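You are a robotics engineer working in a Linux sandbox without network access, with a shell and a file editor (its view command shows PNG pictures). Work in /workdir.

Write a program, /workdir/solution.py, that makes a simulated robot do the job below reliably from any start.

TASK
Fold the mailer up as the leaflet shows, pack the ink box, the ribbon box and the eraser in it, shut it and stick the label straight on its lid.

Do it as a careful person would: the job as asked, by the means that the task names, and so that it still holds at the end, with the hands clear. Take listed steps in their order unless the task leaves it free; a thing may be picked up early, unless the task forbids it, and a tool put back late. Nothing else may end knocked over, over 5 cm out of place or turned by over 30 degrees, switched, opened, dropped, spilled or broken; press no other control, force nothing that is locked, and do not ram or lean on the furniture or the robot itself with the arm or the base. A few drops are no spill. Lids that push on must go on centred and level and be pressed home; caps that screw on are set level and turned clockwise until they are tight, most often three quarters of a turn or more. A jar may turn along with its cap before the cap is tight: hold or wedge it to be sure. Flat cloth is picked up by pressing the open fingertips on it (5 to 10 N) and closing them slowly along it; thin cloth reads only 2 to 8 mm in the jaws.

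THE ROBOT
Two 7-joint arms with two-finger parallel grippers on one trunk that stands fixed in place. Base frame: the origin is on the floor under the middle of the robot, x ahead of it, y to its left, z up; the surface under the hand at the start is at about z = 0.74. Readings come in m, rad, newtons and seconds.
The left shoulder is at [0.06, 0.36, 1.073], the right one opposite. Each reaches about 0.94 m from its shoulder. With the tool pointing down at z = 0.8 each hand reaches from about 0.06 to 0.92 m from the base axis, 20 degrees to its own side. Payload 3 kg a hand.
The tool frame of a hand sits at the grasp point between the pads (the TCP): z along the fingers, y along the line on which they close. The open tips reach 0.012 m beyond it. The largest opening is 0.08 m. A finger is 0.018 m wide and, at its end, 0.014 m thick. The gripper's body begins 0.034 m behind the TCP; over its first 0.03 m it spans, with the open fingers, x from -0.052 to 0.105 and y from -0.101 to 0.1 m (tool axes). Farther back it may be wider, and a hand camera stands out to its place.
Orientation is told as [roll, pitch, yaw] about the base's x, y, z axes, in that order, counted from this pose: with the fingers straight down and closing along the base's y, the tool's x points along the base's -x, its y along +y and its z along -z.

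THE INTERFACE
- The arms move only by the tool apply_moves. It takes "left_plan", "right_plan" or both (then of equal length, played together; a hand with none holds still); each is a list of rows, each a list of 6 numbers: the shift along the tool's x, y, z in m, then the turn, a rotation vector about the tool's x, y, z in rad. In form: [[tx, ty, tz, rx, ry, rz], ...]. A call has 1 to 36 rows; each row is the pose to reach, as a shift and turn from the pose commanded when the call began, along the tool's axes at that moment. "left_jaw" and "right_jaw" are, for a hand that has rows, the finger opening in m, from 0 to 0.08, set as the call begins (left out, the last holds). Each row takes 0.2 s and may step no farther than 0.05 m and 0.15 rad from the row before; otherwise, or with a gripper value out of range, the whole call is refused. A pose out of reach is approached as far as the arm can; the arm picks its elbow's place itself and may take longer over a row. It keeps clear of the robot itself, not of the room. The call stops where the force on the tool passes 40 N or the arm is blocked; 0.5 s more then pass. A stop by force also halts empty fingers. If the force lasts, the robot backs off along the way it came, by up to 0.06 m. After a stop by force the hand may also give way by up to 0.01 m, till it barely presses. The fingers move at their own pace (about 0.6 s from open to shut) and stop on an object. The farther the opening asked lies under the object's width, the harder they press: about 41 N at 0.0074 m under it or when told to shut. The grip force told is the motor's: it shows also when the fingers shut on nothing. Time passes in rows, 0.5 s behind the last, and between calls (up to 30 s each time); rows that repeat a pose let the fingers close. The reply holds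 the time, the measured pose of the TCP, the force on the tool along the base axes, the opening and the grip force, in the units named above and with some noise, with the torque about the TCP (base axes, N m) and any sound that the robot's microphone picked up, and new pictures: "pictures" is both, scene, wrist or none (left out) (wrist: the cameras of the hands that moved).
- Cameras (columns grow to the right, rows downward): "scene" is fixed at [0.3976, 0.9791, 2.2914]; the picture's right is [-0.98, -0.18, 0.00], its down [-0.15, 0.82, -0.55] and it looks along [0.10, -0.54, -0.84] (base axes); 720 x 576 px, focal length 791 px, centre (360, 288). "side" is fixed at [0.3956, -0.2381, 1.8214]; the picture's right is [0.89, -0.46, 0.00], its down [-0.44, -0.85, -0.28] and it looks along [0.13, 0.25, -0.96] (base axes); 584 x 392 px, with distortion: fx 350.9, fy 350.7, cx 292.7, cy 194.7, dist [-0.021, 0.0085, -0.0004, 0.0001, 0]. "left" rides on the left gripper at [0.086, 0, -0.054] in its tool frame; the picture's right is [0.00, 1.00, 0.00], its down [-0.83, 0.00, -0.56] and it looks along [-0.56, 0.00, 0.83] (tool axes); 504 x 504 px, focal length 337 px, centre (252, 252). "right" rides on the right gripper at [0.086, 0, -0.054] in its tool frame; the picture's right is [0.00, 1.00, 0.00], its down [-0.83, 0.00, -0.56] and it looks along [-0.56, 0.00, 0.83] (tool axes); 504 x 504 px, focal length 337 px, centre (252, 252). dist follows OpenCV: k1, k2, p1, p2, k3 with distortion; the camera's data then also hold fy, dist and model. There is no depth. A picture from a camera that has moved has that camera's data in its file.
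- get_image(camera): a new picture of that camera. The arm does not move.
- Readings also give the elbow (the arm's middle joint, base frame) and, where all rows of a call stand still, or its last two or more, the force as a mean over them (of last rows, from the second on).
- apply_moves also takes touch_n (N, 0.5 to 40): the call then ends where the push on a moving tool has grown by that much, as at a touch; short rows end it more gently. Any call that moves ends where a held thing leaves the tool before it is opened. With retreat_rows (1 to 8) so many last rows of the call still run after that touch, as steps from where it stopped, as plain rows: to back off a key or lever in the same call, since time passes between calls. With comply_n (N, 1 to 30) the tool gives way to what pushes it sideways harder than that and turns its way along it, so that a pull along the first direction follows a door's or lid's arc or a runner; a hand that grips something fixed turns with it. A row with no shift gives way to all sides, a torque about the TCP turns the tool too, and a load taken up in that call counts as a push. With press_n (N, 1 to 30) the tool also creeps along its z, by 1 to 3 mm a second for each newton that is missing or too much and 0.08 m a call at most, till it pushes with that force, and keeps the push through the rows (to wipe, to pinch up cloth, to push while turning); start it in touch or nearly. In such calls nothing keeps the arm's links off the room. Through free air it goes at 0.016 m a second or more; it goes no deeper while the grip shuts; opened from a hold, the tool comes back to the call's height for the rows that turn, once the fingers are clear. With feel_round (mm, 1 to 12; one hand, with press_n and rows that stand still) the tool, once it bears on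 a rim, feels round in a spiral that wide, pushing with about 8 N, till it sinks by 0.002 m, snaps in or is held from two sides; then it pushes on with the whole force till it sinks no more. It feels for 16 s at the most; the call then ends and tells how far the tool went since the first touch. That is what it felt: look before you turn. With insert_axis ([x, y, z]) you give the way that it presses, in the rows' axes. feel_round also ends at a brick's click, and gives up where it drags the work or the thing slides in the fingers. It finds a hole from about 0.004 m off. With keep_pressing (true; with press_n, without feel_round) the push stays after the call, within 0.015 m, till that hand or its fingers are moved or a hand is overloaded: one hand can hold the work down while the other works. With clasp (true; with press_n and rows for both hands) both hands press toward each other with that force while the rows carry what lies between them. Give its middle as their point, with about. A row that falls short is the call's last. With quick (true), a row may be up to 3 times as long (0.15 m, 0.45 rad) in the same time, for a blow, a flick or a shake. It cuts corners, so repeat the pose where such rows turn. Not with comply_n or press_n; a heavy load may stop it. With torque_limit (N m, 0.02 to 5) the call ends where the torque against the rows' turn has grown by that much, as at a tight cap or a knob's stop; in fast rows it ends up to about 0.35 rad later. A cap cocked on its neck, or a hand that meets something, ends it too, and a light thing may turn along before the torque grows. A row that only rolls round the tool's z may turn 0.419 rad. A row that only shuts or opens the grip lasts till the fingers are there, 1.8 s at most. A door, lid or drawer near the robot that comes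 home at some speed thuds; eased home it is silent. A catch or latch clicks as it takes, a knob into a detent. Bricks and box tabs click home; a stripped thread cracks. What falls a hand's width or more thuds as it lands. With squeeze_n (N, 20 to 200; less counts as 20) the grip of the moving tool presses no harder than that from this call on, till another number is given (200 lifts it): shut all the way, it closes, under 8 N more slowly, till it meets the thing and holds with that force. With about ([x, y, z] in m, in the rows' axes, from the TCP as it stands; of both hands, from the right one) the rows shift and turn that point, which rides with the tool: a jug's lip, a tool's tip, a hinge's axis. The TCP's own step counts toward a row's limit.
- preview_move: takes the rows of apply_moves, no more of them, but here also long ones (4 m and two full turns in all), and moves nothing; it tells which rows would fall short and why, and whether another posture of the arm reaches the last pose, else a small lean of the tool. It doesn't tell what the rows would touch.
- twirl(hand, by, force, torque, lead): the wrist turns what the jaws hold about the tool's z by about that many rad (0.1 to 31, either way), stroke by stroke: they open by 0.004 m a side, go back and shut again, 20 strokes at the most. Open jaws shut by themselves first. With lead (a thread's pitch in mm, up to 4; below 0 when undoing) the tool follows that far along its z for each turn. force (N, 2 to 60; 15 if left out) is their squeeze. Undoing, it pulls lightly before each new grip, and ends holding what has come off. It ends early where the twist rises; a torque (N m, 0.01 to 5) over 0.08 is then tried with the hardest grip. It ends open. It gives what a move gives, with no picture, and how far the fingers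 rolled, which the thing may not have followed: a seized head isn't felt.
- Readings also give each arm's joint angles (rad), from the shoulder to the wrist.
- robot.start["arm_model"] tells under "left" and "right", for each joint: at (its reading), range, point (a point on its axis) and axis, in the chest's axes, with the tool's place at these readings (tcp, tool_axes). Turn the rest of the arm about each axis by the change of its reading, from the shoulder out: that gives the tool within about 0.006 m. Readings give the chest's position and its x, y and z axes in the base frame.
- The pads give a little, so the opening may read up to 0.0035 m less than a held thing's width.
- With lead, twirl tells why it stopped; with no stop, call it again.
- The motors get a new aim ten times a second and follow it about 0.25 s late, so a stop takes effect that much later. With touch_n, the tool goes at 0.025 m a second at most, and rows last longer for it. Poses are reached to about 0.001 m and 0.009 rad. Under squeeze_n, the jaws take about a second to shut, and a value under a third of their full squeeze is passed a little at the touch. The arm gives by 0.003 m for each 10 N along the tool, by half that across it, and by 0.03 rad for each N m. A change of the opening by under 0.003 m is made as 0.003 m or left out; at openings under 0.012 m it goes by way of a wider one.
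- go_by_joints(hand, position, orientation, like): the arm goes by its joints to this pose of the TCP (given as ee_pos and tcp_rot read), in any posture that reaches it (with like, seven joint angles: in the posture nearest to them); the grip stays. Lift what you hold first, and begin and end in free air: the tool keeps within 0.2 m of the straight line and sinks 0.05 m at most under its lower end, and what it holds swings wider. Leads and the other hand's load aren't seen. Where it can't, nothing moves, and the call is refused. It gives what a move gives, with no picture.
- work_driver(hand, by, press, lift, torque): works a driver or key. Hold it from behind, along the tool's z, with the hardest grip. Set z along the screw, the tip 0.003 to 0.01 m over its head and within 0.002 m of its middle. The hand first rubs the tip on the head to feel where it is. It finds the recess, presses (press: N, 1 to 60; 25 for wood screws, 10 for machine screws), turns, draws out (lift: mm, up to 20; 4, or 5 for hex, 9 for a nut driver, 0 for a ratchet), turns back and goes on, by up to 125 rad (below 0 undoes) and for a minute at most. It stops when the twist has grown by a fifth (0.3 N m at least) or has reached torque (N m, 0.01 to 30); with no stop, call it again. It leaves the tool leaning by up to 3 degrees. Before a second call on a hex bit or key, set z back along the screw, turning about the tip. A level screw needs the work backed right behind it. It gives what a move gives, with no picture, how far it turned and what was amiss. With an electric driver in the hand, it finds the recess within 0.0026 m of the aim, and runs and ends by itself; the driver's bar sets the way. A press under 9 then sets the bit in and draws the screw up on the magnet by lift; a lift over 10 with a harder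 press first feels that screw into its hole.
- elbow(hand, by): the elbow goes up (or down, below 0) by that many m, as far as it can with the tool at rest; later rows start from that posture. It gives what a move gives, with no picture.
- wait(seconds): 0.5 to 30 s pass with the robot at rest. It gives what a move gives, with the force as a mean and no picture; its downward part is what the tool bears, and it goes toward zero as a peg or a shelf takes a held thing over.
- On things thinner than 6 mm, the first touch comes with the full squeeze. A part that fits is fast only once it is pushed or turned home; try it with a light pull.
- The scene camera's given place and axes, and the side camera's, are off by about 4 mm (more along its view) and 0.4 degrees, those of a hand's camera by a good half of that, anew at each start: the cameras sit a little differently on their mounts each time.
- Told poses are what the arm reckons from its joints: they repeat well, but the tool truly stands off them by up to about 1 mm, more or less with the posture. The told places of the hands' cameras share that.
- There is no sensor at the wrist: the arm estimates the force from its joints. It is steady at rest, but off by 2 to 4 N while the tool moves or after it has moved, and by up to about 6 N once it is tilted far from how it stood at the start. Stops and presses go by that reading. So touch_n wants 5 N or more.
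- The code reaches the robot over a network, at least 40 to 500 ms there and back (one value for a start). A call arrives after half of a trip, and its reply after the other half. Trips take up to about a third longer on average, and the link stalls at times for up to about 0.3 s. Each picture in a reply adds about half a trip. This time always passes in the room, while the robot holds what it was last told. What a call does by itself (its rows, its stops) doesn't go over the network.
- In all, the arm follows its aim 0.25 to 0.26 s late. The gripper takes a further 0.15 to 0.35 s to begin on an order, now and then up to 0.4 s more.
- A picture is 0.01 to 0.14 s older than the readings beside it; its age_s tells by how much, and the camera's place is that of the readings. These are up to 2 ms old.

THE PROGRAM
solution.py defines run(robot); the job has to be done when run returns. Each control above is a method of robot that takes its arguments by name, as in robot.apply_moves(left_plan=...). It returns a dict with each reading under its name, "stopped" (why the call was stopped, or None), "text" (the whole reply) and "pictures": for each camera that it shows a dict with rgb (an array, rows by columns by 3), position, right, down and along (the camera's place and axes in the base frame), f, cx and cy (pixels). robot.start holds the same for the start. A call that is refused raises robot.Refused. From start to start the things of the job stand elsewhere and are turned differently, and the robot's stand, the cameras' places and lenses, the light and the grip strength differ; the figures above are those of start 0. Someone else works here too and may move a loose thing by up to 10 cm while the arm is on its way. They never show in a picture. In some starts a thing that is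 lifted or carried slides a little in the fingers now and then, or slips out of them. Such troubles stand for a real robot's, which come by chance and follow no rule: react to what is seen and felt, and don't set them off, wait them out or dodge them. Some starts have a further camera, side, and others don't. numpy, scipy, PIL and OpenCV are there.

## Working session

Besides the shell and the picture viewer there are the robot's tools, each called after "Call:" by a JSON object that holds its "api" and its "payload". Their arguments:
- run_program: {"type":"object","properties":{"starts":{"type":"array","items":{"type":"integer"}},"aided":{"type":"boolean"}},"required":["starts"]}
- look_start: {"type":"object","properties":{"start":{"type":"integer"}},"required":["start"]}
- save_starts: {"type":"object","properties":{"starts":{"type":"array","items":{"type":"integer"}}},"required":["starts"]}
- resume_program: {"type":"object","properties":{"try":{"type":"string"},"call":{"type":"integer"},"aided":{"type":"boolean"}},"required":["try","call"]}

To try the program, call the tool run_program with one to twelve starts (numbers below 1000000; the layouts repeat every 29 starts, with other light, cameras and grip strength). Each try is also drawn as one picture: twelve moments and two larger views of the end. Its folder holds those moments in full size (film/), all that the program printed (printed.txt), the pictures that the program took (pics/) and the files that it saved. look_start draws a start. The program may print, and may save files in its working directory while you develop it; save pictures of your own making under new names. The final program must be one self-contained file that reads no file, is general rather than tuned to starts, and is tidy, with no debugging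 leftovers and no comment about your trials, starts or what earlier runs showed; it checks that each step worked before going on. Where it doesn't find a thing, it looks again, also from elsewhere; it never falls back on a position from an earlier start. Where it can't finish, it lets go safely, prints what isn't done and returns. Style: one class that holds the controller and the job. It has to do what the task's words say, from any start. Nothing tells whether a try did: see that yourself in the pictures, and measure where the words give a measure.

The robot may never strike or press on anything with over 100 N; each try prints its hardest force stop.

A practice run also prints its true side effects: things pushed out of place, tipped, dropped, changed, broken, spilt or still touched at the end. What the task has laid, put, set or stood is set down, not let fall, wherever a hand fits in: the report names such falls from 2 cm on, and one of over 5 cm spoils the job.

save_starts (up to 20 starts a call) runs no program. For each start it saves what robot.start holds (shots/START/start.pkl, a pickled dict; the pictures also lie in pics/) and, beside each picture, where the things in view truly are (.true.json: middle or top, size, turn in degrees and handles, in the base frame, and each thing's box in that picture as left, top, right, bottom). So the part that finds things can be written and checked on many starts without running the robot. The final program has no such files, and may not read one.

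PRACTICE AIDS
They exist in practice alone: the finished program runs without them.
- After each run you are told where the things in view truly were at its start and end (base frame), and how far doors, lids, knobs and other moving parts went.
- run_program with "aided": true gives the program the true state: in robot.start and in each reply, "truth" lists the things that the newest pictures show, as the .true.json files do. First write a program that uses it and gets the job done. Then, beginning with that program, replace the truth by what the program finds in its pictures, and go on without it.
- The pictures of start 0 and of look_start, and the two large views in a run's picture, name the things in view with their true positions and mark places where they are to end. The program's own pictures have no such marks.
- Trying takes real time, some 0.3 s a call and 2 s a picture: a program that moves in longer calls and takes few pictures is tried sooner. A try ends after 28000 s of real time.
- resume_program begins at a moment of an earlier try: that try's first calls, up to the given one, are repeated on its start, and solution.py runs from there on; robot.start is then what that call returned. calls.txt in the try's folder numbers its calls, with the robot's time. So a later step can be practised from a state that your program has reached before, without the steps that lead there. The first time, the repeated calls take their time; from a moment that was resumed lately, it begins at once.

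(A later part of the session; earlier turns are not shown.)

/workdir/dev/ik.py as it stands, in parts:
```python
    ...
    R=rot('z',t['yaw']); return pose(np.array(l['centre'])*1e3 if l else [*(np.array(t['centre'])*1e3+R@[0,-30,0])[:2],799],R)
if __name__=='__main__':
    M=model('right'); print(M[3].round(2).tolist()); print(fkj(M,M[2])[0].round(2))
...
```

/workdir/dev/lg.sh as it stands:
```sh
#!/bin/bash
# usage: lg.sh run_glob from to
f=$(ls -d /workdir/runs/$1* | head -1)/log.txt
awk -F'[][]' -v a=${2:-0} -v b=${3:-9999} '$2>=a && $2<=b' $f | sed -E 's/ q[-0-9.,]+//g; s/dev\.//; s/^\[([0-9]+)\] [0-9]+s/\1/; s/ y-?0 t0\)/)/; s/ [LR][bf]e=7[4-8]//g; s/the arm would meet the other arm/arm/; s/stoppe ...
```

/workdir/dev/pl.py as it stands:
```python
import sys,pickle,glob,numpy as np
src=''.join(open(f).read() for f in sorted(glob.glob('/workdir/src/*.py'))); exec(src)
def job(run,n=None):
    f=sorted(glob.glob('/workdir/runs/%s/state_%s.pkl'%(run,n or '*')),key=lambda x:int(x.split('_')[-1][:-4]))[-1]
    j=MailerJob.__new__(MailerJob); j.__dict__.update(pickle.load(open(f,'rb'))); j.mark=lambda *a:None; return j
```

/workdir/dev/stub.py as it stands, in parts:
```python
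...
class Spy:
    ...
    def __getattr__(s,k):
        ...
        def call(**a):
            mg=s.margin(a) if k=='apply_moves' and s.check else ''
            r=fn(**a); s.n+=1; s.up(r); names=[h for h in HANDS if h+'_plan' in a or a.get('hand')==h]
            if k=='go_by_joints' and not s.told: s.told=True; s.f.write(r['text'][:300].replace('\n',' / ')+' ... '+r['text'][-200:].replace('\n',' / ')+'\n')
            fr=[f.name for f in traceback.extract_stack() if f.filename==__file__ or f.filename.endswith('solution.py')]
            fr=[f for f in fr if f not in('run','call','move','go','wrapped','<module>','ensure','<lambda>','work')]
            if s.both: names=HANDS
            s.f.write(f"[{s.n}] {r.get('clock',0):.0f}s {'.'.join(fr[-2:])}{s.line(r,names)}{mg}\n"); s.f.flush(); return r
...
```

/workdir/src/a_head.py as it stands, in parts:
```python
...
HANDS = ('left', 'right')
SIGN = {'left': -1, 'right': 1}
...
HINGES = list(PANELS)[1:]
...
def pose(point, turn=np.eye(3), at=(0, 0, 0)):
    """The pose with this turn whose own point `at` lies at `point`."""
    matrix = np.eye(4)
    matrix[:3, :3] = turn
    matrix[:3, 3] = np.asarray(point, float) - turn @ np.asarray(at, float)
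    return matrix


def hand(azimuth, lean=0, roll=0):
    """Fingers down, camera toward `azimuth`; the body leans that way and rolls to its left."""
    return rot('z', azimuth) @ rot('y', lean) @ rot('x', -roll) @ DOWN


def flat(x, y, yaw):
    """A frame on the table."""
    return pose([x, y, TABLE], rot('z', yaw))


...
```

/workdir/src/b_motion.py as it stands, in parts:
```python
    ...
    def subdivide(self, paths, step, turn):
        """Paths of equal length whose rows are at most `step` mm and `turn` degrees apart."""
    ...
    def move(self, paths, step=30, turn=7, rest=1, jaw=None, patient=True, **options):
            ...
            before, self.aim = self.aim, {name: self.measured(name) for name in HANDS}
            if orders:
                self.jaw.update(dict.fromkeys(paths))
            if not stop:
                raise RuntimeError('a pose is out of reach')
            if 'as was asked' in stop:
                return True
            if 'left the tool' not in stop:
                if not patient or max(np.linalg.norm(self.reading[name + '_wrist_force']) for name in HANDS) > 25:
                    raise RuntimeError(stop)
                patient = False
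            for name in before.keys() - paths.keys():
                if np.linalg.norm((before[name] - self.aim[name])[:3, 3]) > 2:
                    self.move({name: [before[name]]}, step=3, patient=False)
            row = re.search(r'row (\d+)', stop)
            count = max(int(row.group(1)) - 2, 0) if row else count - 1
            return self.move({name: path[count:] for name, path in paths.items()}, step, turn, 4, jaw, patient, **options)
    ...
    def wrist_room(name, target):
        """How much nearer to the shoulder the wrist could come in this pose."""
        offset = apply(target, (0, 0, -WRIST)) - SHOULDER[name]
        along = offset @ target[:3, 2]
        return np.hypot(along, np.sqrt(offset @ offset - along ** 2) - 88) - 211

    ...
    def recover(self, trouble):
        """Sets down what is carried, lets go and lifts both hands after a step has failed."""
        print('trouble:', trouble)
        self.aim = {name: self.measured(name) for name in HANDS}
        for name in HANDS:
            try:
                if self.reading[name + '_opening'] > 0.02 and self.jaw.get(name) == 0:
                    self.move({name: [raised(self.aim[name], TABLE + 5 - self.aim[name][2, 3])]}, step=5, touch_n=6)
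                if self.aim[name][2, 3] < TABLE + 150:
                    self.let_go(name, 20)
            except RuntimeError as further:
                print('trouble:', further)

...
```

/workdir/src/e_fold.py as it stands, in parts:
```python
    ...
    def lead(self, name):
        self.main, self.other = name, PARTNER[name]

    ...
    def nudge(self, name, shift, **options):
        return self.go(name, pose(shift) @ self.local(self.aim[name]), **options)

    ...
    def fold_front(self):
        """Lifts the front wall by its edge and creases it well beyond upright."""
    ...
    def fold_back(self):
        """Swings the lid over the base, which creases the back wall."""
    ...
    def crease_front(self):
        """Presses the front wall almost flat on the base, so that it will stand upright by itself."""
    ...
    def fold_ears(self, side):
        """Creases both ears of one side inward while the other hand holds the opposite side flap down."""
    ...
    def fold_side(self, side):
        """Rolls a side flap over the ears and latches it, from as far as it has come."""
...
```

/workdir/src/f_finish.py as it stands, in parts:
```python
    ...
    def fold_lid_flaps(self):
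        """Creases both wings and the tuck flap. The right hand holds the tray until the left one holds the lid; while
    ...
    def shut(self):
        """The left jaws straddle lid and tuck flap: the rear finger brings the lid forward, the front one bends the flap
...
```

```bash
cd /workdir
echo == 33; grep -n "out of reach\|short" runs/113_start33/log.txt | cut -c1-330 | head -8; dev/lg.sh 113_start33 128 140 150
echo == 34; cat runs/113_start34/marks.txt | cut -c1-170
```

```text
== 33
161:[160] 311s travel.glide R(54.5,-119.6,94.7) F(1,0,2) o79.6 q-1.7,0.2,0.2 M(1,2,2 y0 t0) front=66 | right hand out of reach, approached as far as the arm can: row 1 (row 1: joint 1 at its end (1 is at the shoulder); short by 0.027 m and 0.0 rad)
163:[162] 313s let_go.glide R(54.5,-119.6,96.8) F(0,0,2) o79.6 q-1.6,0.4,0.2 M(1,2,2 y0 t0) front=66 | right hand out of reach, approached as far as the arm can: row 1 (row 1: joint 1 at its end (1 is at the shoulder); short by 0.015 m and 0.0 rad)
164:[163] 314s travel.glide R(54.3,-120.1,99.9) F(0,0,1) o79.6 q-1.6,0.7,0.3 M(1,2,2 y0 t0) front=66 | right hand out of reach, approached as far as the arm can: row 1 (row 1: joint 1 at its end (1 is at the shoulder); short by 0.029 m and 0.0 rad)
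166:[165] 316s let_go.glide R(54.1,-119.7,100.9) F(-1,1,1) o79.6 q-1.5,1.0,0.4 M(1,2,2 y0 t0) front=66 | right hand out of reach, approached as far as the arm can: row 1 (row 1: joint 1 at its end (1 is at the shoulder); short by 0.016 m and 0.0 rad)
128 calibrate.look R(249.9,18.0,229.0) F(-1,1,1) o79.9 M(-0,-3,2 y-1 t0) 
129 travel.glide R(144.2,40.6,246.3) F(-1,0,1) o79.9 M(-0,-3,2 y-1 t0) 
130 travel.glide R(144.5,40.7,246.3) F(-1,0,1) o79.9 M(-0,-3,2 y-1 t0) 
131 travel.glide L(-143.6,40.1,246.2) F(-2,0,-0) o79.9 M(-0,-3,2 y-1 t0) 
132 travel.glide L(-143.9,40.4,246.3) F(-2,0,0) o79.9 M(-0,-3,2 y-1 t0) 
133 watch.look L(-143.9,40.4,246.3) F(-2,0,0) o79.9 R(144.5,40.7,246.3) F(-1,1,2) o79.9 M(-0,-3,2 y-1 t0) 
134 travel.glide R(149.8,-84.8,110.6) F(-1,0,1) o4.7 M(1,-0,2 y-1 t0) 
135 travel.straighten R(149.8,-83.6,110.2) F(-2,0,1) o4.7 M(1,-0,2 y-1 t0) 
136 travel.glide R(149.6,-86.7,90.1) F(-1,0,1) o4.7 M(1,-0,2 y-1 t0) 
137 travel.glide L(-130.8,59.8,110.5) F(-1,-1,1) o79.9 M(1,-0,2 y-1 t0) 
138 travel.glide L(-19.4,60.1,100.0) F(-1,1,0) o79.9 M(1,-0,2 y-1 t0) 
139 attempt.fold_front L(-20.7,20.5,13.3) F(-1,0,1) o79.9 M(1,-0,2 y-1 t0) 
140 feel.nudge L(-20.3,21.3,7.1) F(-1,-1,8) o79.9 M(1,-0,1 y-1 t0) 
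== 34
[10] 17s label spot 1.97  M(0,-2,1 y-0 t0) 
[43] 74s label spot 1.99  M(0,-2,1 y-0 t0) 
[66] 119s label spot 2.00  M(-2,-1,2 y0 t0) 
[121] 228s inspect 0.96 front=65 |  M(-0,-0,2 y-0 t0) 
[121] 228s ok  M(-0,-0,2 y-0 t0) 
[162] 322s inspect 0.91 front=65 lid=18 tuck=-2 back=62 |  M(0,0,2 y0 t0) Lbe=-1 lid=16 Rbe=-1 tuck=1
[162] 322s ok  M(0,0,2 y0 t0) Lbe=-1 lid=16 Rbe=-1 tuck=1
[183] 369s inspect 0.94 back=62 lid=17 tuck=2 Lfe=1 Rfe=0 front=50 |  M(1,-0,2 y-0 t0) Lbe=-1 lid=16 Rbe=-1 tuck=1
[204] 418s inspect 0.91 back=62 lid=18 tuck=-1 Lfe=1 Rfe=1 front=50 |  M(0,-1,2 y-1 t0) lid=16 tuck=1
[225] 467s inspect 0.94 back=62 lid=18 tuck=-1 Lfe=1 Rfe=1 front=50 |  M(0,-0,1 y-0 t0) lid=16 tuck=1
[246] 516s inspect 0.94 back=61 lid=18 tuck=0 Lfe=1 Rfe=1 front=50 |  M(1,-0,2 y-0 t0) lid=16 tuck=1
[246] 516s work()  M(1,-0,2 y-0 t0) lid=16 tuck=1
```

```bash
cd /workdir; echo == 55; cat runs/113_start55/marks.txt | cut -c1-110 | tail -12; grep -n "out of reach\|short" runs/113_start55/log.txt | sed -E 's/ [A-Za-z]+=-?[0-9]+//g' | cut -c1-300 | head -8; echo == 36;  cat runs/113_start36/marks.txt | cut -c1-130 | tail -22
```

```text
== 55
[311] 656s ok  M(0,-1,1 y-1 t0) Lbe=79 Lfe=74 lid=-28 Rbe=89 Ri=91 Ro=90 Rr=88 tuck=-2
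[353] 749s click  M(-1,1,1 y0 t0) front=90 Lbe=89 Lfe=89 Li=94 Lo=90 Lr=87 Rfe=89 Ri=92 Ro=90 Rr=88 | heard: c
[367] 776s inspect 0.81 lid=-26 tuck=-3 Lo=92 Lr=88 Li=92 |  M(-0,-4,1 y1 t0) Lbe=89 Lr=89 lid=-27 Rbe=89 Ri=9
[367] 776s ok  M(-0,-4,1 y1 t0) Lbe=89 Lr=89 lid=-27 Rbe=89 Ri=92 Ro=90 Rr=88 tuck=-1
[386] 813s ink box at [-39.   5.] 93  M(0,-1,1 y0 t0) back=89 front=90 Li=91 Lr=89 lid=-27 Ri=92 Rr=88 tuck=-1
[405] 852s ribbon box at [20.  9.] -83  M(1,-0,1 y0 t0) back=90 front=90 Li=91 Lo=90 Lr=88 lid=-26 Rr=88 tuck=
[419] 878s ribbon box at [20.  9.] -84  M(-1,-1,1 y-0 t0) back=90 front=90 Li=91 Lr=88 lid=-27 Ri=92 Rr=88 tuc
[429] 895s ribbon box at [20.  9.] 99  M(-1,-0,1 y-0 t0) back=90 front=90 Li=91 Lr=88 lid=-27 Ri=92 Rr=88 tuck
[440] 914s ribbon box at [20.  9.] 98  M(-1,-0,1 y-0 t0) back=90 front=90 Li=91 Lr=88 lid=-27 Ri=92 Rr=88 tuck
[450] 931s ribbon box at [20.  9.] -83  M(-1,-1,1 y-0 t0) back=90 front=90 Li=91 Lr=88 lid=-27 Ri=92 Rr=88 tuc
[466] 963s eraser at [249.   1.] 177  M(-1,-1,1 y-0 t0) back=90 front=90 Li=91 Lr=88 lid=-27 Ri=92 Rr=88 tuck=
[490] 1007s work()  M(-0,-1,1 y-0 t0) back=90 front=90 Li=91 Lr=88 lid=-27 Ri=92 Rr=88 tuck=-1 | left hand out
256:[255] 535s fold_side.lift_outer R(113.3,-15.7,79.6) F(1,-3,-2) o2.6 q0.8,-0.6,1.1 M(-1,3,2 y1 t0) | right hand out of reach, approached as far as the arm can: row 18 (row 18: the arm would meet the other arm; short by 0.005 m and 0.0 rad)
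358:[357] 756s let_go.glide R(66.2,-51.6,74.6) F(-2,-2,-2) o42.6 q0.2,-0.1,0.4 M(-1,1,1 y0 t0) | right hand out of reach, approached as far as the arm can: row 4 (row 4: the arm would meet the other arm; short by 0.013 m and 0.0 rad)
485:[484] 996s travel.glide L(-131.7,5.9,412.9) F(0,0,0) o79.9 q0.4,0.1,1.8 M(-0,-1,1 y-0 t0) | left hand out of reach, approached as far as the arm can: row 6 (row 6: the arm would meet the other arm; short by 0.023 m and 0.0 rad)
491:[490] 1007s travel.glide L(-130.5,4.7,412.0) F(-0,-0,0) o79.9 q0.4,0.1,1.8 M(-0,-1,1 y-0 t0) | left hand out of reach, approached as far as the arm can: row 6 (row 6: the arm would meet the other arm; short by 0.022 m and 0.0 rad)
== 36
[430] 934s ribbon box at [42.  3.] -90  M(-1,-0,1 y-0 t0) back=89 front=90 Li=90 Lr=89 lid=-28 Ri=90 Rr=89 tuck=-1
[449] 975s eraser at [ 4. -0.] -90  M(1,-1,1 y-0 t0) back=89 front=90 Li=91 Lr=89 lid=-28 Ri=90 Rr=89 tuck=-1
[455] 986s inspect 0.90 lid=-28 tuck=-2 |  M(-0,-2,1 y-0 t0) Lbe=89 Lo=90 Lr=89 lid=-28 Rbe=89 Ro=90 Rr=89 tuck=-1
[497] 1072s inspect 0.95 lid=-6 Lw=101 Rw=92 tuck=53 |  M(-1,-1,1 y-0 t0) Lbe=89 Lr=88 Lw=104 lid=-8 Rbe=89 Ri=91 Ro=90 Rr=88 Rw=9
[497] 1072s ok  M(-1,-1,1 y-0 t0) Lbe=89 Lr=88 Lw=104 lid=-8 Rbe=89 Ri=91 Ro=90 Rr=88 Rw=92 tuck=55
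[513] 1108s tuck [138009, 119103, 112758, 112211, 106067, 101248, 105558, 101643, 112246]  M(-2,-1,1 y-0 t0) front=90 Lw=103 lid=7
[524] 1132s inspect 0.96 lid=82 |  M(-0,-1,1 y-0 t0) Lbe=89 Li=92 Lo=90 Lr=88 Lw=103 Rbe=89 Ri=92 Ro=90 Rr=88 Rw=92
[524] 1132s ok  M(-0,-1,1 y-0 t0) Lbe=89 Li=92 Lo=90 Lr=88 Lw=103 Rbe=89 Ri=92 Ro=90 Rr=88 Rw=92
[530] 1144s label contrast 1.14  M(-0,-1,1 y-0 t0) LAB(-0,-1,0 y0 t1) Lbe=89 Lr=88 lid=83 Rbe=89 Rfe=89 Ri=92 Ro=90 Rr=88 Rw=92
[534] 1148s grip 0 0 4  M(-0,-1,1 y-0 t0) LAB(1,-0,0 y-0 t1) Lbe=89 Lr=88 Rbe=89 Rfe=89 Ri=92 Ro=90 Rr=88 Rw=92
[538] 1160s pinched  M(-0,-1,1 y-0 t0) LAB(0,-9,23 y-0 t61) back=90 lid=83 Rbe=89 Rfe=89 Ri=92 Ro=90 Rr=88 Rw=92 tuck=96
[540] 1165s peeled  M(-0,-1,1 y-0 t0) LAB(360,19,174 y-33 t65) Lr=88 lid=83 Rbe=89 Rfe=89 Ri=92 Ro=90 Rr=88 Rw=92 tuck=96
[547] 1184s label contrast 0.63  M(-0,-1,1 y-0 t0) LAB(21,6,117 y-0 t54) back=90 front=90 Lw=103 lid=83 Rfe=89 Ri=92 Ro=90 Rr=88 R
[547] 1184s held [ -0.9 -26.6] 0.5  M(-0,-1,1 y-0 t0) LAB(21,6,117 y-0 t54) back=90 front=90 Lw=103 lid=83 Rfe=89 Ri=92 Ro=90 Rr=8
[547] 1184s ok  M(-0,-1,1 y-0 t0) LAB(21,6,117 y-0 t54) back=90 front=90 Lw=103 lid=83 Rfe=89 Ri=92 Ro=90 Rr=88 Rw=92 tuck=96
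[550] 1192s laid  M(-1,-3,1 y-0 t0) LAB(19,5,74 y-0 t7) back=90 front=90 lid=84 Rbe=89 Rfe=89 Ri=92 Ro=90 Rr=88 Rw=92 tuck=95
[555] 1203s released  M(-2,-3,1 y-0 t0) LAB(19,0,66 y-0 t7) back=91 front=90 lid=82 Rbe=89 Rfe=89 Ri=92 Ro=90 Rr=88 Rw=92 tuck=96
[585] 1269s inspect 0.96 lid=83 |  M(0,-1,1 y0 t0) LAB(20,3,66 y-1 t7) Lbe=89 Li=92 Lo=90 Lr=87 Lw=103 Rbe=89 Ri=92 Ro=90 Rr=87 Rw
[591] 1281s label contrast 0.88  M(0,-1,1 y0 t0) LAB(20,3,66 y-1 t7) back=90 front=90 Lr=87 Lw=103 lid=83 Ri=92 Ro=90 Rr=87 Rw=92 
[591] 1281s label at [22.8  1.4] 0.1  M(0,-1,1 y0 t0) LAB(20,3,66 y-1 t7) back=90 front=90 Lr=87 Lw=103 lid=83 Ri=92 Ro=90 Rr=87 R
[591] 1281s ok  M(0,-1,1 y0 t0) LAB(20,3,66 y-1 t7) back=90 front=90 Lr=87 Lw=103 lid=83 Ri=92 Ro=90 Rr=87 Rw=92 tuck=95
[595] 1289s work()  M(0,-1,1 y0 t0) LAB(20,3,66 y-1 t7) Lbe=89 Lfe=89 Li=92 Lo=90 Lr=87 Lw=103 Rbe=89 Ro=90 Rr=87
```

```bash
cd /workdir; echo == 33; sed -n 153,161p runs/113_start33/log.txt | cut -c1-130; echo == 34; sed -n 163,182p runs/113_start34/log.txt | sed -E 's/ (lid|tuck|[LR]be)=-?[0-9]+//g' | cut -c1-150; echo; sed -n 195,216p runs/113_start28/log.txt | grep -A12 -m1 hold_down | sed -E 's/ (lid|tuck|[LR]be)=-?[0-9]+//g' | cut -c1-130 | head -0;  echo == 36; sed -n 456,520p runs/113_start36/log.txt | sed -E 's/ ([LR][bf]e|[LR][ior]|front|back)=-?[0-9]+//g; s/ q[-0-9.,]+//g' | cut -c1-190 | grep "MOVED\|shut\.\|attempt.shut"
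```

```text
== 33
[152] 290s attempt.fold_front R(54.5,-122.0,3.1) F(-2,1,2) o4.7 q-0.0,0.1,0.0 M(2,2,1 y0 t0) front=10
[153] 294s attempt.fold_front R(54.3,-83.4,39.6) F(-0,-4,2) o4.3 q-0.8,0.0,-0.1 M(2,3,1 y1 t0) front=60
[154] 297s attempt.fold_front R(53.7,-39.3,21.0) F(-1,-1,9) o4.7 q-0.7,0.0,-0.2 M(2,3,1 y1 t0) front=130
[155] 300s attempt.fold_front R(54.6,-119.8,88.0) F(-1,2,2) o4.7 q-1.6,0.1,0.2 M(2,3,1 y1 t0) front=66
[156] 301s fold_front.lift L(-20.4,23.2,9.7) F(-1,-0,-0) o79.9 q0.3,0.1,0.7 M(1,2,2 y0 t0) front=66
[157] 303s lift.settle L(-20.2,23.6,107.0) F(-1,-0,-0) o79.9 q0.4,0.2,0.9 M(1,2,2 y0 t0) front=66
[158] 308s travel.glide L(-225.9,39.2,246.1) F(-0,-1,-1) o79.9 q0.4,0.3,0.9 M(1,2,2 y0 t0) front=66
[159] 309s travel.glide L(-144.0,39.7,246.2) F(-1,1,1) o79.9 q0.6,0.3,0.9 M(1,2,2 y0 t0) front=66
[160] 311s travel.glide R(54.5,-119.6,94.7) F(1,0,2) o79.6 q-1.7,0.2,0.2 M(1,2,2 y0 t0) front=66 | right hand out of reach, approa
== 34
[162] 322s watch.look L(-144.4,39.6,246.4) F(-0,-1,1) o79.5 q0.1,0.1,0.9 R(143.5,40.4,245.9) F(-1,0,-2) o79.5 q0.2,0.0,0.9 M(-0,-0,2 y1 t0)
[163] 325s travel.glide L(-136.5,-3.8,189.4) F(1,-1,0) o0.0 q0.5,0.5,0.7 M(0,0,2 y0 t0) front=65
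[164] 326s travel.straighten L(-136.6,-3.3,189.7) F(-0,-1,2) o0.0 q0.1,0.1,0.6 M(0,0,2 y0 t0) front=65
[165] 329s travel.glide L(-28.2,-45.3,100.4) F(1,-1,0) o0.0 q0.5,0.1,0.2 M(0,0,2 y0 t0) back=63 front=65
[166] 331s travel.glide R(252.0,-1.5,110.1) F(-2,1,-2) o69.6 q0.1,0.1,0.4 M(0,0,2 y0 t0) back=63 front=65
[167] 334s travel.glide R(178.0,-0.7,9.9) F(-1,-0,-1) o69.6 q0.1,0.0,0.2 M(0,0,2 y0 t0) back=63 front=65
[168] 336s feel.nudge R(176.8,-0.7,4.0) F(-1,-2,4) o69.6 q0.1,0.0,0.1 M(0,0,2 y0 t0) back=63 front=65
[169] 338s feel.nudge R(176.8,-0.6,3.6) F(4,-7,25) o69.6 q0.1,0.0,0.1 M(0,0,1 y0 t0) back=63 front=65
[170] 339s hold_down.nudge R(176.7,-0.6,3.7) F(-0,-2,21) o69.6 q0.1,0.0,0.1 M(0,0,2 y0 t0) back=63 front=65
[171] 346s attempt.crease_front L(-32.6,-47.4,45.8) F(-3,-7,9) o0.0 q1.9,1.5,0.5 M(6,29,2 y-8 t0) back=63 front=48 MOVED mailer [29. -5.  0.] -8
[172] 348s attempt.crease_front L(-30.9,-26.2,31.3) F(0,-2,0) o0.0 q2.0,1.6,0.5 M(6,28,2 y-8 t0) back=63 front=50
[173] 350s attempt.crease_front L(-30.6,-22.2,26.2) F(1,-1,0) o0.0 q2.1,1.6,0.5 M(6,28,2 y-8 t0) back=63 front=50
[174] 352s attempt.crease_front L(-30.9,-19.7,22.2) F(0,-2,1) o0.0 q2.1,1.6,0.5 M(6,28,2 y-8 t0) back=63 front=50
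[175] 355s attempt.crease_front L(-30.9,-104.9,100.1) F(-1,-1,1) o0.0 q1.5,1.4,0.8 M(6,27,2 y-8 t0) back=63 front=50
[176] 357s crease_front.lift R(177.4,1.2,6.0) F(-2,-0,-3) o69.6 q0.1,0.1,0.2 M(6,26,2 y-8 t0) back=63 front=50
[177] 358s lift.settle R(176.2,1.1,94.0) F(-2,1,-1) o69.6 q0.1,0.1,0.4 M(6,26,2 y-8 t0) back=63 front=50
[178] 363s travel.glide L(-145.3,40.5,246.1) F(-1,-1,1) o79.5 q0.6,0.4,0.9 M(6,26,2 y-8 t0) back=63
[179] 364s travel.straighten L(-144.4,40.2,245.8) F(1,-1,1) o79.5 q0.1,0.1,0.9 M(6,26,2 y-8 t0) back=63
[180] 366s travel.glide L(-144.4,40.1,246.0) F(1,-1,1) o79.5 q0.1,0.1,0.9 M(6,26,2 y-8 t0) back=63
[181] 367s travel.glide R(144.8,40.0,246.5) F(-2,2,-1) o79.5 q0.1,0.0,0.9 M(6,26,2 y-8 t0)

== 36
[486] 1050s fold_lid_flaps.pinch_wing R(81.0,50.3,102.5) F(5,-4,3) o43.7 M(-8,-10,2 y-5 t0) Lw=172 lid=-4 Rw=57 tuck=55 MOVED ribbon box [-14.   7.   1.] -6
[489] 1055s fold_lid_flaps.pinch_wing R(63.8,41.8,118.6) F(2,-1,0) o26.3 M(-3,-0,2 y1 t0) Lw=172 lid=-1 Rw=132 tuck=55 MOVED mailer [ 14. -10.  -1.] 10 MOVED ribbon box [30. -6. -2.] 24
[505] 1092s attempt.shut L(0.1,-46.7,121.1) F(3,1,-0) o70.0 M(-1,-1,1 y-0 t0) Lw=103 lid=50 Rw=92 tuck=54
[506] 1097s attempt.shut L(-0.3,-6.5,81.8) F(2,-2,4) o70.6 M(-1,-1,1 y-0 t0) Lw=103 lid=56 Rw=92 tuck=109
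[507] 1098s attempt.shut L(-0.0,-5.0,79.2) F(0,-4,5) o70.6 M(-1,-1,1 y-0 t0) Lw=103 lid=59 Rw=92 tuck=112
[508] 1100s attempt.shut L(0.0,-5.5,75.8) F(1,-1,6) o70.6 M(-1,-1,1 y-0 t0) lid=62 Rw=92 tuck=113
[509] 1101s attempt.shut L(0.1,-8.3,70.6) F(-0,1,4) o70.8 M(-1,-1,1 y-0 t0) lid=66 Rw=92 tuck=112
[510] 1103s attempt.shut L(-0.1,-11.6,65.5) F(-1,3,4) o70.8 M(-1,-1,1 y-0 t0) lid=71 Rw=92 tuck=108
[511] 1105s attempt.shut L(0.2,-21.1,67.8) F(2,3,1) o70.3 M(-1,-1,1 y-0 t0) Lw=103 lid=70 Rw=92 tuck=104
[512] 1108s attempt.shut L(-0.3,-26.2,103.9) F(0,1,-2) o70.0 M(-2,-1,1 y-0 t0) Lw=103 lid=70 Rw=92 tuck=104
[513] 1108s shut.look L(-0.4,-26.2,103.7) F(0,0,-2) o70.0 R(94.7,-4.1,57.2) F(1,-3,19) o56.0 M(-2,-1,1 y-0 t0) Lw=103 lid=70 Rw=92 tuck=104
[514] 1114s attempt.shut L(0.1,-55.7,72.7) F(1,2,2) o70.0 M(-2,-1,1 y-0 t0) Lw=103 lid=81 Rw=92 tuck=98
[515] 1116s attempt.shut L(0.3,-54.2,69.1) F(-5,-0,34) o69.7 M(-2,-1,1 y-0 t0) Lw=103 lid=84 Rw=92 tuck=95
[516] 1118s shut.lift R(94.5,-5.3,60.0) F(-2,-3,2) o56.0 M(-2,-1,1 y-0 t0) Lw=103 lid=84 Rw=92 tuck=95
[518] 1121s shut.lift L(-0.3,-54.4,71.5) F(2,1,1) o70.0 M(-2,-1,1 y-0 t0) Lw=103 lid=83 Rw=92 tuck=96
```

```bash
cd /workdir; python3 dev/mont.py 'pics/*left' 4 380 113_start36 2>&1 | tail -2; ls runs/113_start36/pics | grep -v json | tail -30 | tr '\n' ' '; cat dev/mont.py
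```

```text
/workdir/runs/113_start36 33
299_right.png 364_left.png 364_right.png 421_left.png 421_right.png 427_left.png 439_left.png 444_left.png 444_right.png 450_left.png 450_right.png 455_left.png 467_left.png 472_left.png 486_left.png 493_right.png 506_right.png 512_left.png 512_right.png 556_left.png 556_right.png 572_left.png 572_right.png 584_left.png 584_right.png 590_right.png 608_left.png 647_left.png 647_right.png 653_left.png import sys,glob,os
from PIL import Image,ImageDraw
# usage: mont.py pattern cols width [run]
runs=sorted(glob.glob('/workdir/runs/*'),key=lambda p:int(os.path.basename(p).split('_')[0]))
d=runs[-1] if len(sys.argv)<5 else [r for r in runs if os.path.basename(r).startswith(sys.argv[4])][0]
fs=[]
for p in sys.argv[1].split(','): fs+=sorted(glob.glob(d+'/'+p+'.png'))
fs=[f for f in fs if '/000_' not in f]
n=int(sys.argv[2]); w=int(sys.argv[3]); ims=[Image.open(f).convert('RGB') for f in fs]
h=max(int(w*i.height/i.width) for i in ims)
W=Image.new('RGB',(w*n,h*((len(ims)+n-1)//n)))
for k,(f,i) in enumerate(zip(fs,ims)):
    i=i.resize((w,int(w*i.height/i.width)),Image.LANCZOS); ImageDraw.Draw(i).text((3,3),os.path.basename(f),fill=(255,255,0)); W.paste(i,(w*(k%n),h*(k//n)))
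W.save('/workdir/tmp/a.png'); print(d,len(fs))
```

```bash
cd /workdir; f(){ awk -F'[][]' -v a=$2 -v b=$3 '$2>=a && $2<=b' runs/$1/log.txt | sed -E 's/ ([LR][bf]e|[LR][ior]|front|back)=-?[0-9]+//g; s/ q[-0-9.,]+//g; s/^\[([0-9]+)\] [0-9]+s [a-z_]+\./\1 /' | cut -c1-${4:-170}; }; f 113_start36 476 493; echo; n=$(grep -n "pinch_wing R" runs/113_start28/log.txt | head -1 | sed -E 's/.*\[([0-9]+)\].*s .*/\1/' ); f 113_start28 $n $((n+7)); for r in runs/113*; do echo -n "$(basename $r) "; grep "pinch_wing R" $r/log.txt | grep -o "M([^)]*)" | tr '\n' ' '; echo; done
```

```text
476 nudge L(-62.4,50.7,116.4) F(2,-1,-1) o5.9 M(1,-2,1 y2 t0) Lw=172 lid=-4 tuck=-1
477 fold_tuck R(4.5,100.8,196.7) F(-1,-0,1) o39.5 M(1,-2,1 y2 t0) Lw=172 lid=-4 tuck=-1
478 fold_tuck R(4.2,46.1,162.1) F(-2,-3,8) o39.5 M(-2,3,1 y-2 t0) Lw=172 lid=4 tuck=81
479 fold_tuck R(3.7,40.6,149.1) F(-1,-1,9) o39.5 M(-2,3,1 y-2 t0) Lw=172 lid=5 tuck=108
480 fold_tuck R(5.4,34.2,223.4) F(-1,-1,-1) o39.5 M(-0,-1,2 y-0 t0) Lw=172 lid=-1 tuck=55
481 glide R(218.8,80.2,229.8) F(-2,-4,1) o43.7 M(1,-1,2 y1 t0) Lw=172 lid=-2 tuck=55
482 straighten R(219.2,79.5,229.6) F(-2,-0,3) o43.7 M(2,-1,1 y2 t0) Lw=172 lid=-3 tuck=55
483 glide R(199.6,79.9,230.2) F(-2,-2,1) o43.7 M(2,-1,2 y2 t0) Lw=172 lid=-3 tuck=55
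484 pinch_wing R(99.8,101.6,102.1) F(-3,-2,0) o43.7 M(2,-1,1 y2 t0) Lw=172 lid=-3 tuck=55
485 pinch_wing R(97.5,89.0,101.8) F(1,0,-0) o43.7 M(1,-2,2 y1 t0) Lw=172 lid=-3 Rw=3 tuck=55
486 pinch_wing R(81.0,50.3,102.5) F(5,-4,3) o43.7 M(-8,-10,2 y-5 t0) Lw=172 lid=-4 Rw=57 tuck=55 MOVED ribbon box [-14.   7.   1.] -6
487 pinch_wing R(74.0,52.1,103.6) F(10,-1,1) o44.0 M(-12,-12,2 y-7 t0) Lw=172 lid=-5 Rw=60 tuck=55
488 pinch_wing R(77.0,42.7,108.3) F(13,-3,-3) o26.3 M(-14,-14,3 y-9 t1) Lw=172 lid=-6 Rw=69 tuck=55
489 pinch_wing R(63.8,41.8,118.6) F(2,-1,0) o26.3 M(-3,-0,2 y1 t0) Lw=172 lid=-1 Rw=132 tuck=55 MOVED mailer [ 14. -10.  -1.] 10 MOVED ribbon box [30. -6. -2.] 24
490 pinch_wing R(63.6,50.9,118.2) F(0,-3,1) o4.5 M(-2,-0,2 y-0 t0) Lw=172 lid=-1 Rw=172 tuck=55
491 nudge R(62.7,51.0,120.9) F(-2,-3,-1) o30.5 M(-0,2,2 y3 t0) Lw=172 lid=-2 Rw=138 tuck=55
492 release_wing R(154.7,50.8,190.7) F(-3,-3,-1) o30.5 M(1,3,2 y3 t0) Lw=172 lid=-2 Rw=92 tuck=55
493 nudge L(-62.4,50.0,118.2) F(0,1,-6) o30.2 M(1,4,1 y3 t0) Lw=137 lid=-7 Rw=92 tuck=55

429 pinch_wing R(98.9,101.0,102.4) F(-0,4,2) o43.7 M(2,3,1 y3 t0) Lw=172 lid=-1 tuck=54
430 pinch_wing R(98.4,89.6,102.5) F(-0,6,2) o43.4 M(2,3,2 y2 t0) Lw=172 lid=-1 Rw=8 tuck=54
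431 pinch_wing R(80.7,50.1,102.2) F(2,6,3) o43.7 M(1,2,2 y2 t0) Lw=172 lid=-2 Rw=85 tuck=54
432 pinch_wing R(69.8,50.5,104.2) F(1,5,2) o43.7 M(1,2,1 y2 t0) Lw=172 lid=-2 Rw=107 tuck=54
433 pinch_wing R(71.7,42.3,109.8) F(-1,8,-2) o26.4 M(1,1,2 y1 t0) Lw=172 lid=-1 Rw=120 tuck=54
434 pinch_wing R(64.4,41.5,117.4) F(1,7,-2) o26.4 M(1,1,2 y1 t0) Lw=172 lid=-1 Rw=134 tuck=54
435 pinch_wing R(63.8,50.6,118.2) F(0,5,1) o4.7 M(-0,0,2 y1 t0) Lw=172 lid=-1 Rw=172 tuck=54
436 nudge R(63.3,50.5,121.0) F(-1,4,1) o29.8 M(1,3,1 y3 t0) Lw=172 lid=-1 Rw=139 tuck=54
113_start28 M(2,3,1 y3 t0) M(2,3,2 y2 t0) M(1,2,2 y2 t0) M(1,2,1 y2 t0) M(1,1,2 y1 t0) M(1,1,2 y1 t0) M(-0,0,2 y1 t0) 
113_start30 M(3,5,2 y3 t0) M(2,3,2 y2 t0) M(1,3,2 y2 t0) M(2,4,2 y2 t0) M(3,1,3 y1 t1) M(3,1,3 y1 t1) M(2,1,3 y-0 t1) 
113_start31 M(2,4,1 y3 t0) M(1,2,2 y2 t0) M(-1,1,1 y0 t0) M(0,3,1 y1 t0) M(2,-0,2 y0 t1) M(2,-0,3 y0 t1) M(1,-0,2 y0 t1) 
113_start33 
113_start34 
113_start36 M(2,-1,1 y2 t0) M(1,-2,2 y1 t0) M(-8,-10,2 y-5 t0) M(-12,-12,2 y-7 t0) M(-14,-14,3 y-9 t1) M(-3,-0,2 y1 t0) M(-2,-0,2 y-0 t0) 
113_start38 M(3,3,3 y2 t1) M(3,2,2 y2 t1) M(-5,-8,2 y-4 t1) M(-0,0,3 y1 t1) M(4,1,4 y1 t1) M(4,1,4 y1 t2) M(4,1,4 y1 t1) 
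113_start43 M(2,3,2 y2 t0) M(2,2,2 y2 t0) M(-3,-4,2 y-2 t0) M(-1,1,2 y1 t0) M(2,0,3 y1 t1) M(2,1,3 y0 t1) M(1,0,2 y0 t0) 
113_start51 M(4,2,2 y3 t0) M(3,1,2 y2 t0) M(-5,-9,2 y-4 t0) M(2,1,2 y2 t0) M(4,0,3 y1 t1) M(4,0,3 y1 t1) M(3,0,2 y1 t0) M(-3,3,1 y2 t0) M(-3,3,1 y2 t0) M(-3,3,1 y2 t0) M(-3,3,1 y2 t0) M(-4,0,1 y1 t0) M(-4,0,2 y1 t0) M(-4,0,2 y-0 t0) 
113_start53 M(2,3,1 y2 t0) M(2,3,1 y2 t0) M(-0,0,1 y0 t0) M(-0,2,1 y1 t0) M(2,1,2 y1 t0) M(1,1,2 y1 t0) M(2,2,1 y1 t0) 
113_start55 
113_start56 M(4,5,2 y2 t0) M(3,3,2 y1 t0) M(-4,-6,2 y-4 t0) M(2,3,2 y1 t0) M(5,1,4 y0 t1) M(5,1,4 y0 t2) M(5,2,4 y-1 t2) 
```

```bash
cd /workdir; f(){ awk -F'[][]' -v a=$2 -v b=$3 '$2>=a && $2<=b' runs/$1/log.txt | sed -E 's/ ([LR][bf]e|[LR][ior]|front|back|lid|tuck|[LR]w)=-?[0-9]+//g; s/ q[-0-9.,]+//g; s/^\[([0-9]+)\] [0-9]+s /\1 /; s/ M\([^)]*\)//' | cut -c1-${4:-170}; }; f 113_start55 393 415 130; echo; f 113_start55 455 484 130 | grep -v "travel.glide\|straighten"
```

```text
393 pack.pick L(-153.0,224.1,6.5) F(-0,-2,-0) o62.0 MOVED mailer [-28.  -1.   3.] 1 MOVED ink box [-28.  -1.   2.] 0
394 pack.pick L(-152.9,224.2,6.7) F(-1,-2,-0) o38.9
395 carry.glide L(-249.8,0.6,32.3) F(-0,-2,-1) o38.9 MOVED ribbon box [-223.   97.   25.] 65
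396 carry.glide L(-249.8,0.4,32.0) F(-1,-2,-0) o38.9
397 pack.carry L(30.2,3.5,44.3) F(-1,-2,-0) o38.9 MOVED mailer [ 25. -14.   0.] -5 MOVED ink box [ 28. -14.   0.] -5 MOVED ribbon 
398 attempt.pack L(33.7,3.3,28.5) F(0,-3,-1) o38.9 MOVED ribbon box [  0.  -3. -16.] 0 STOP stopped in row 6 (left hand): the forc
399 pack.let_go L(32.0,3.4,28.5) F(0,-2,0) o46.9 MOVED ribbon box [  1.   0. -19.] 0
400 let_go.glide L(32.0,3.2,97.3) F(-1,-2,-2) o46.9
401 travel.glide R(597.3,54.3,300.1) F(-1,-1,-0) o79.9
402 travel.glide L(-2.2,-6.8,210.3) F(1,0,0) o79.9
403 travel.straighten L(0.2,-6.4,210.4) F(-1,0,0) o79.9
404 travel.glide L(-0.4,-7.7,209.4) F(0,1,1) o79.9
405 locate.look L(-0.4,-7.7,209.3) F(0,1,1) o79.9
406 travel.glide L(-383.9,19.3,300.0) F(-1,-1,-1) o79.9
407 travel.straighten L(-382.9,19.7,300.3) F(-2,-1,-0) o79.9
408 travel.glide L(-383.6,20.9,300.1) F(-1,-1,-1) o79.9
409 travel.glide R(12.5,9.7,212.2) F(-1,-2,-1) o48.8
410 travel.straighten R(13.2,7.7,209.9) F(1,-1,-1) o48.8
411 travel.glide R(14.5,7.9,85.0) F(-1,-1,-1) o48.8
412 pack.regrip R(17.5,8.9,43.1) F(-1,-1,0) o48.8
413 pack.regrip R(18.3,9.2,24.1) F(-0,-1,-1) o48.8 STOP stopped in row 7 (right hand): the force on the tool changed by as much as
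414 pack.regrip R(19.0,8.9,24.0) F(-1,-2,-1) o0.0
415 recover.let_go R(19.0,8.9,24.0) F(-1,-2,-1) o20.1

455 pick.look R(446.7,-46.3,90.3) F(-3,-1,0) o79.5
456 pick.settle R(445.8,-53.8,30.6) F(-2,-1,-2) o51.5
457 pack.pick R(444.9,-53.8,6.1) F(-0,-2,-0) o51.5
458 pack.pick R(444.8,-53.8,6.3) F(-1,-1,-0) o28.4
459 carry.glide R(249.7,0.6,33.1) F(-1,-0,-0) o0.0 MOVED eraser [ 68. 191.  -1.] -35 STOP stopped in row 16 (right hand): the held
460 carry.glide R(249.5,-0.3,32.4) F(-2,-1,-1) o0.0
461 pack.carry R(1.5,2.8,51.1) F(-1,-1,-2) o0.0
462 recover.let_go R(1.5,2.8,51.1) F(-0,-1,-2) o20.1
463 let_go.glide R(1.7,2.5,121.4) F(-2,-0,-1) o20.1
466 locate.look R(-0.2,-7.1,209.6) F(-1,-2,-1) o79.9
471 pick.look R(248.2,0.7,91.4) F(-1,-2,-1) o79.9
472 pick.settle R(248.4,-2.6,30.5) F(-1,-0,-0) o52.1
473 pack.pick R(248.7,-2.3,6.3) F(-0,-1,-1) o52.1
474 pack.pick R(248.8,-2.4,6.4) F(0,-1,-0) o28.4
475 carry.glide R(249.6,-0.7,31.9) F(-2,-1,-0) o0.0 STOP stopped in row 8 (right hand): the held thing left the tool; the commande
476 carry.glide R(249.9,0.1,32.0) F(-1,-2,-0) o0.0
477 pack.carry R(1.5,3.3,50.8) F(-1,-0,-1) o0.0
478 recover.let_go R(1.6,3.3,50.8) F(-1,-0,-1) o20.1
479 let_go.glide R(1.5,3.3,121.0) F(-1,0,-2) o20.1
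482 locate.look R(0.1,-6.7,210.1) F(1,-1,-1) o79.9
```

```bash
cd /workdir/dev; cat > dry.py <<'E'
# offline dry run: least wrist room per step and hand for given work places
from pl import *
import traceback,collections
class Dry(MailerJob):
    def __init__(s,x,y,yaw=-90):
        s.base=flat(x,y,yaw); s.aim={n:pose([480,-380*SIGN[n],1040],hand(180)) for n in HANDS}; s.jaw={}; s.angle=dict.fromkeys(HINGES,0.); s.lead('right')
        s.reading={'text':'click',**{n+'_opening':0.004 for n in HANDS},**{n+'_wrist_force':[0,0,0] for n in HANDS}}; s.rec=collections.OrderedDict(); s.items={}
    def mark(s,*a): pass
    def measured(s,n): return s.aim[n]
    def holds(s,*a): return True
    def look(s,*a): return []
    def overlap(s,*a): return 0
    def note(s,n,P,tag=''):
        fr=[f.name for f in traceback.extract_stack() if f.filename=='<string>' and f.name not in('go','move','nudge','approach','travel','glide','settle','feel','hold_down','<module>','lift','bite','palm','let_go')]
        k=(fr[-1] if fr else '?')+tag+' '+n[0].upper(); s.rec[k]=min(s.rec.get(k,999),min(s.wrist_room(n,p) for p in P))
    def move(s,paths,step=30,turn=7,**k):
        for n,P in s.subdivide(paths,step,turn).items():
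            if P: s.note(n,P); s.aim[n]=P[-1]
        return False
    def travel(s,n,t,*a,**k): s.note(n,[t]); s.aim[n]=t
    def feel(s,n,d,f,first,**k): s.nudge(n,first*np.array(d)); return np.array([0,0,f])
    def all(s):
        s.fold_front(); s.angle['front']=66; s.fold_back(); s.angle['back']=60; s.crease_front(); s.angle['front']=85
        for n in HANDS: s.fold_ears(n)
        b=s.base
        for n in('right','left'): s.fold_side(n); s.base=b
        s.fold_lid_flaps(); s.shut(); return s.rec
if __name__=='__main__':
    P=[(355,80),(365,150),(365,30),(372,0),(415,170),(365,-40),(400,100),(440,135)]
    R=[Dry(*p).all() for p in P]; print(' '*20,*['%8s'%('%d,%d'%p) for p in P])
    for k in dict.fromkeys(k for r in R for k in r):
        if min(r.get(k,999) for r in R)<12: print('%-20s'%k,*['%8.0f'%r.get(k,999) for r in R])
E
python3 dry.py
```

```text
                       355,80  365,150   365,30    372,0  415,170  365,-40  400,100  440,135
fold_front R               31       98       -6      -26      138      -60       71      122
fold_back L                22      -19       67       95       10      125       39       49
crease_front L              5      -42       52       81      -17      113       18       24
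fold_ears L                 3      -25       38       58       13       73       29       49
hold_front R               55      110       34       25      159        3      102      156
hold_front L              -18      -23        7       25       17       39       22       52
pinch_front L               6      -22       46       72       18       97       32       53
fold_inner R               45       98       27       20      148       -0       93      146
steady_back L             -23      -40        7       28        5       40        9       36
tip_lid_back L              2        5       24       42       52       54       40       76
fold_inner L              -19      -15        3       20       36       32       22       60
fold_lid_flaps R           61      123       30       15      169      -14      105      158
fold_tuck R                63      125       34       19      171      -10      108      161
```

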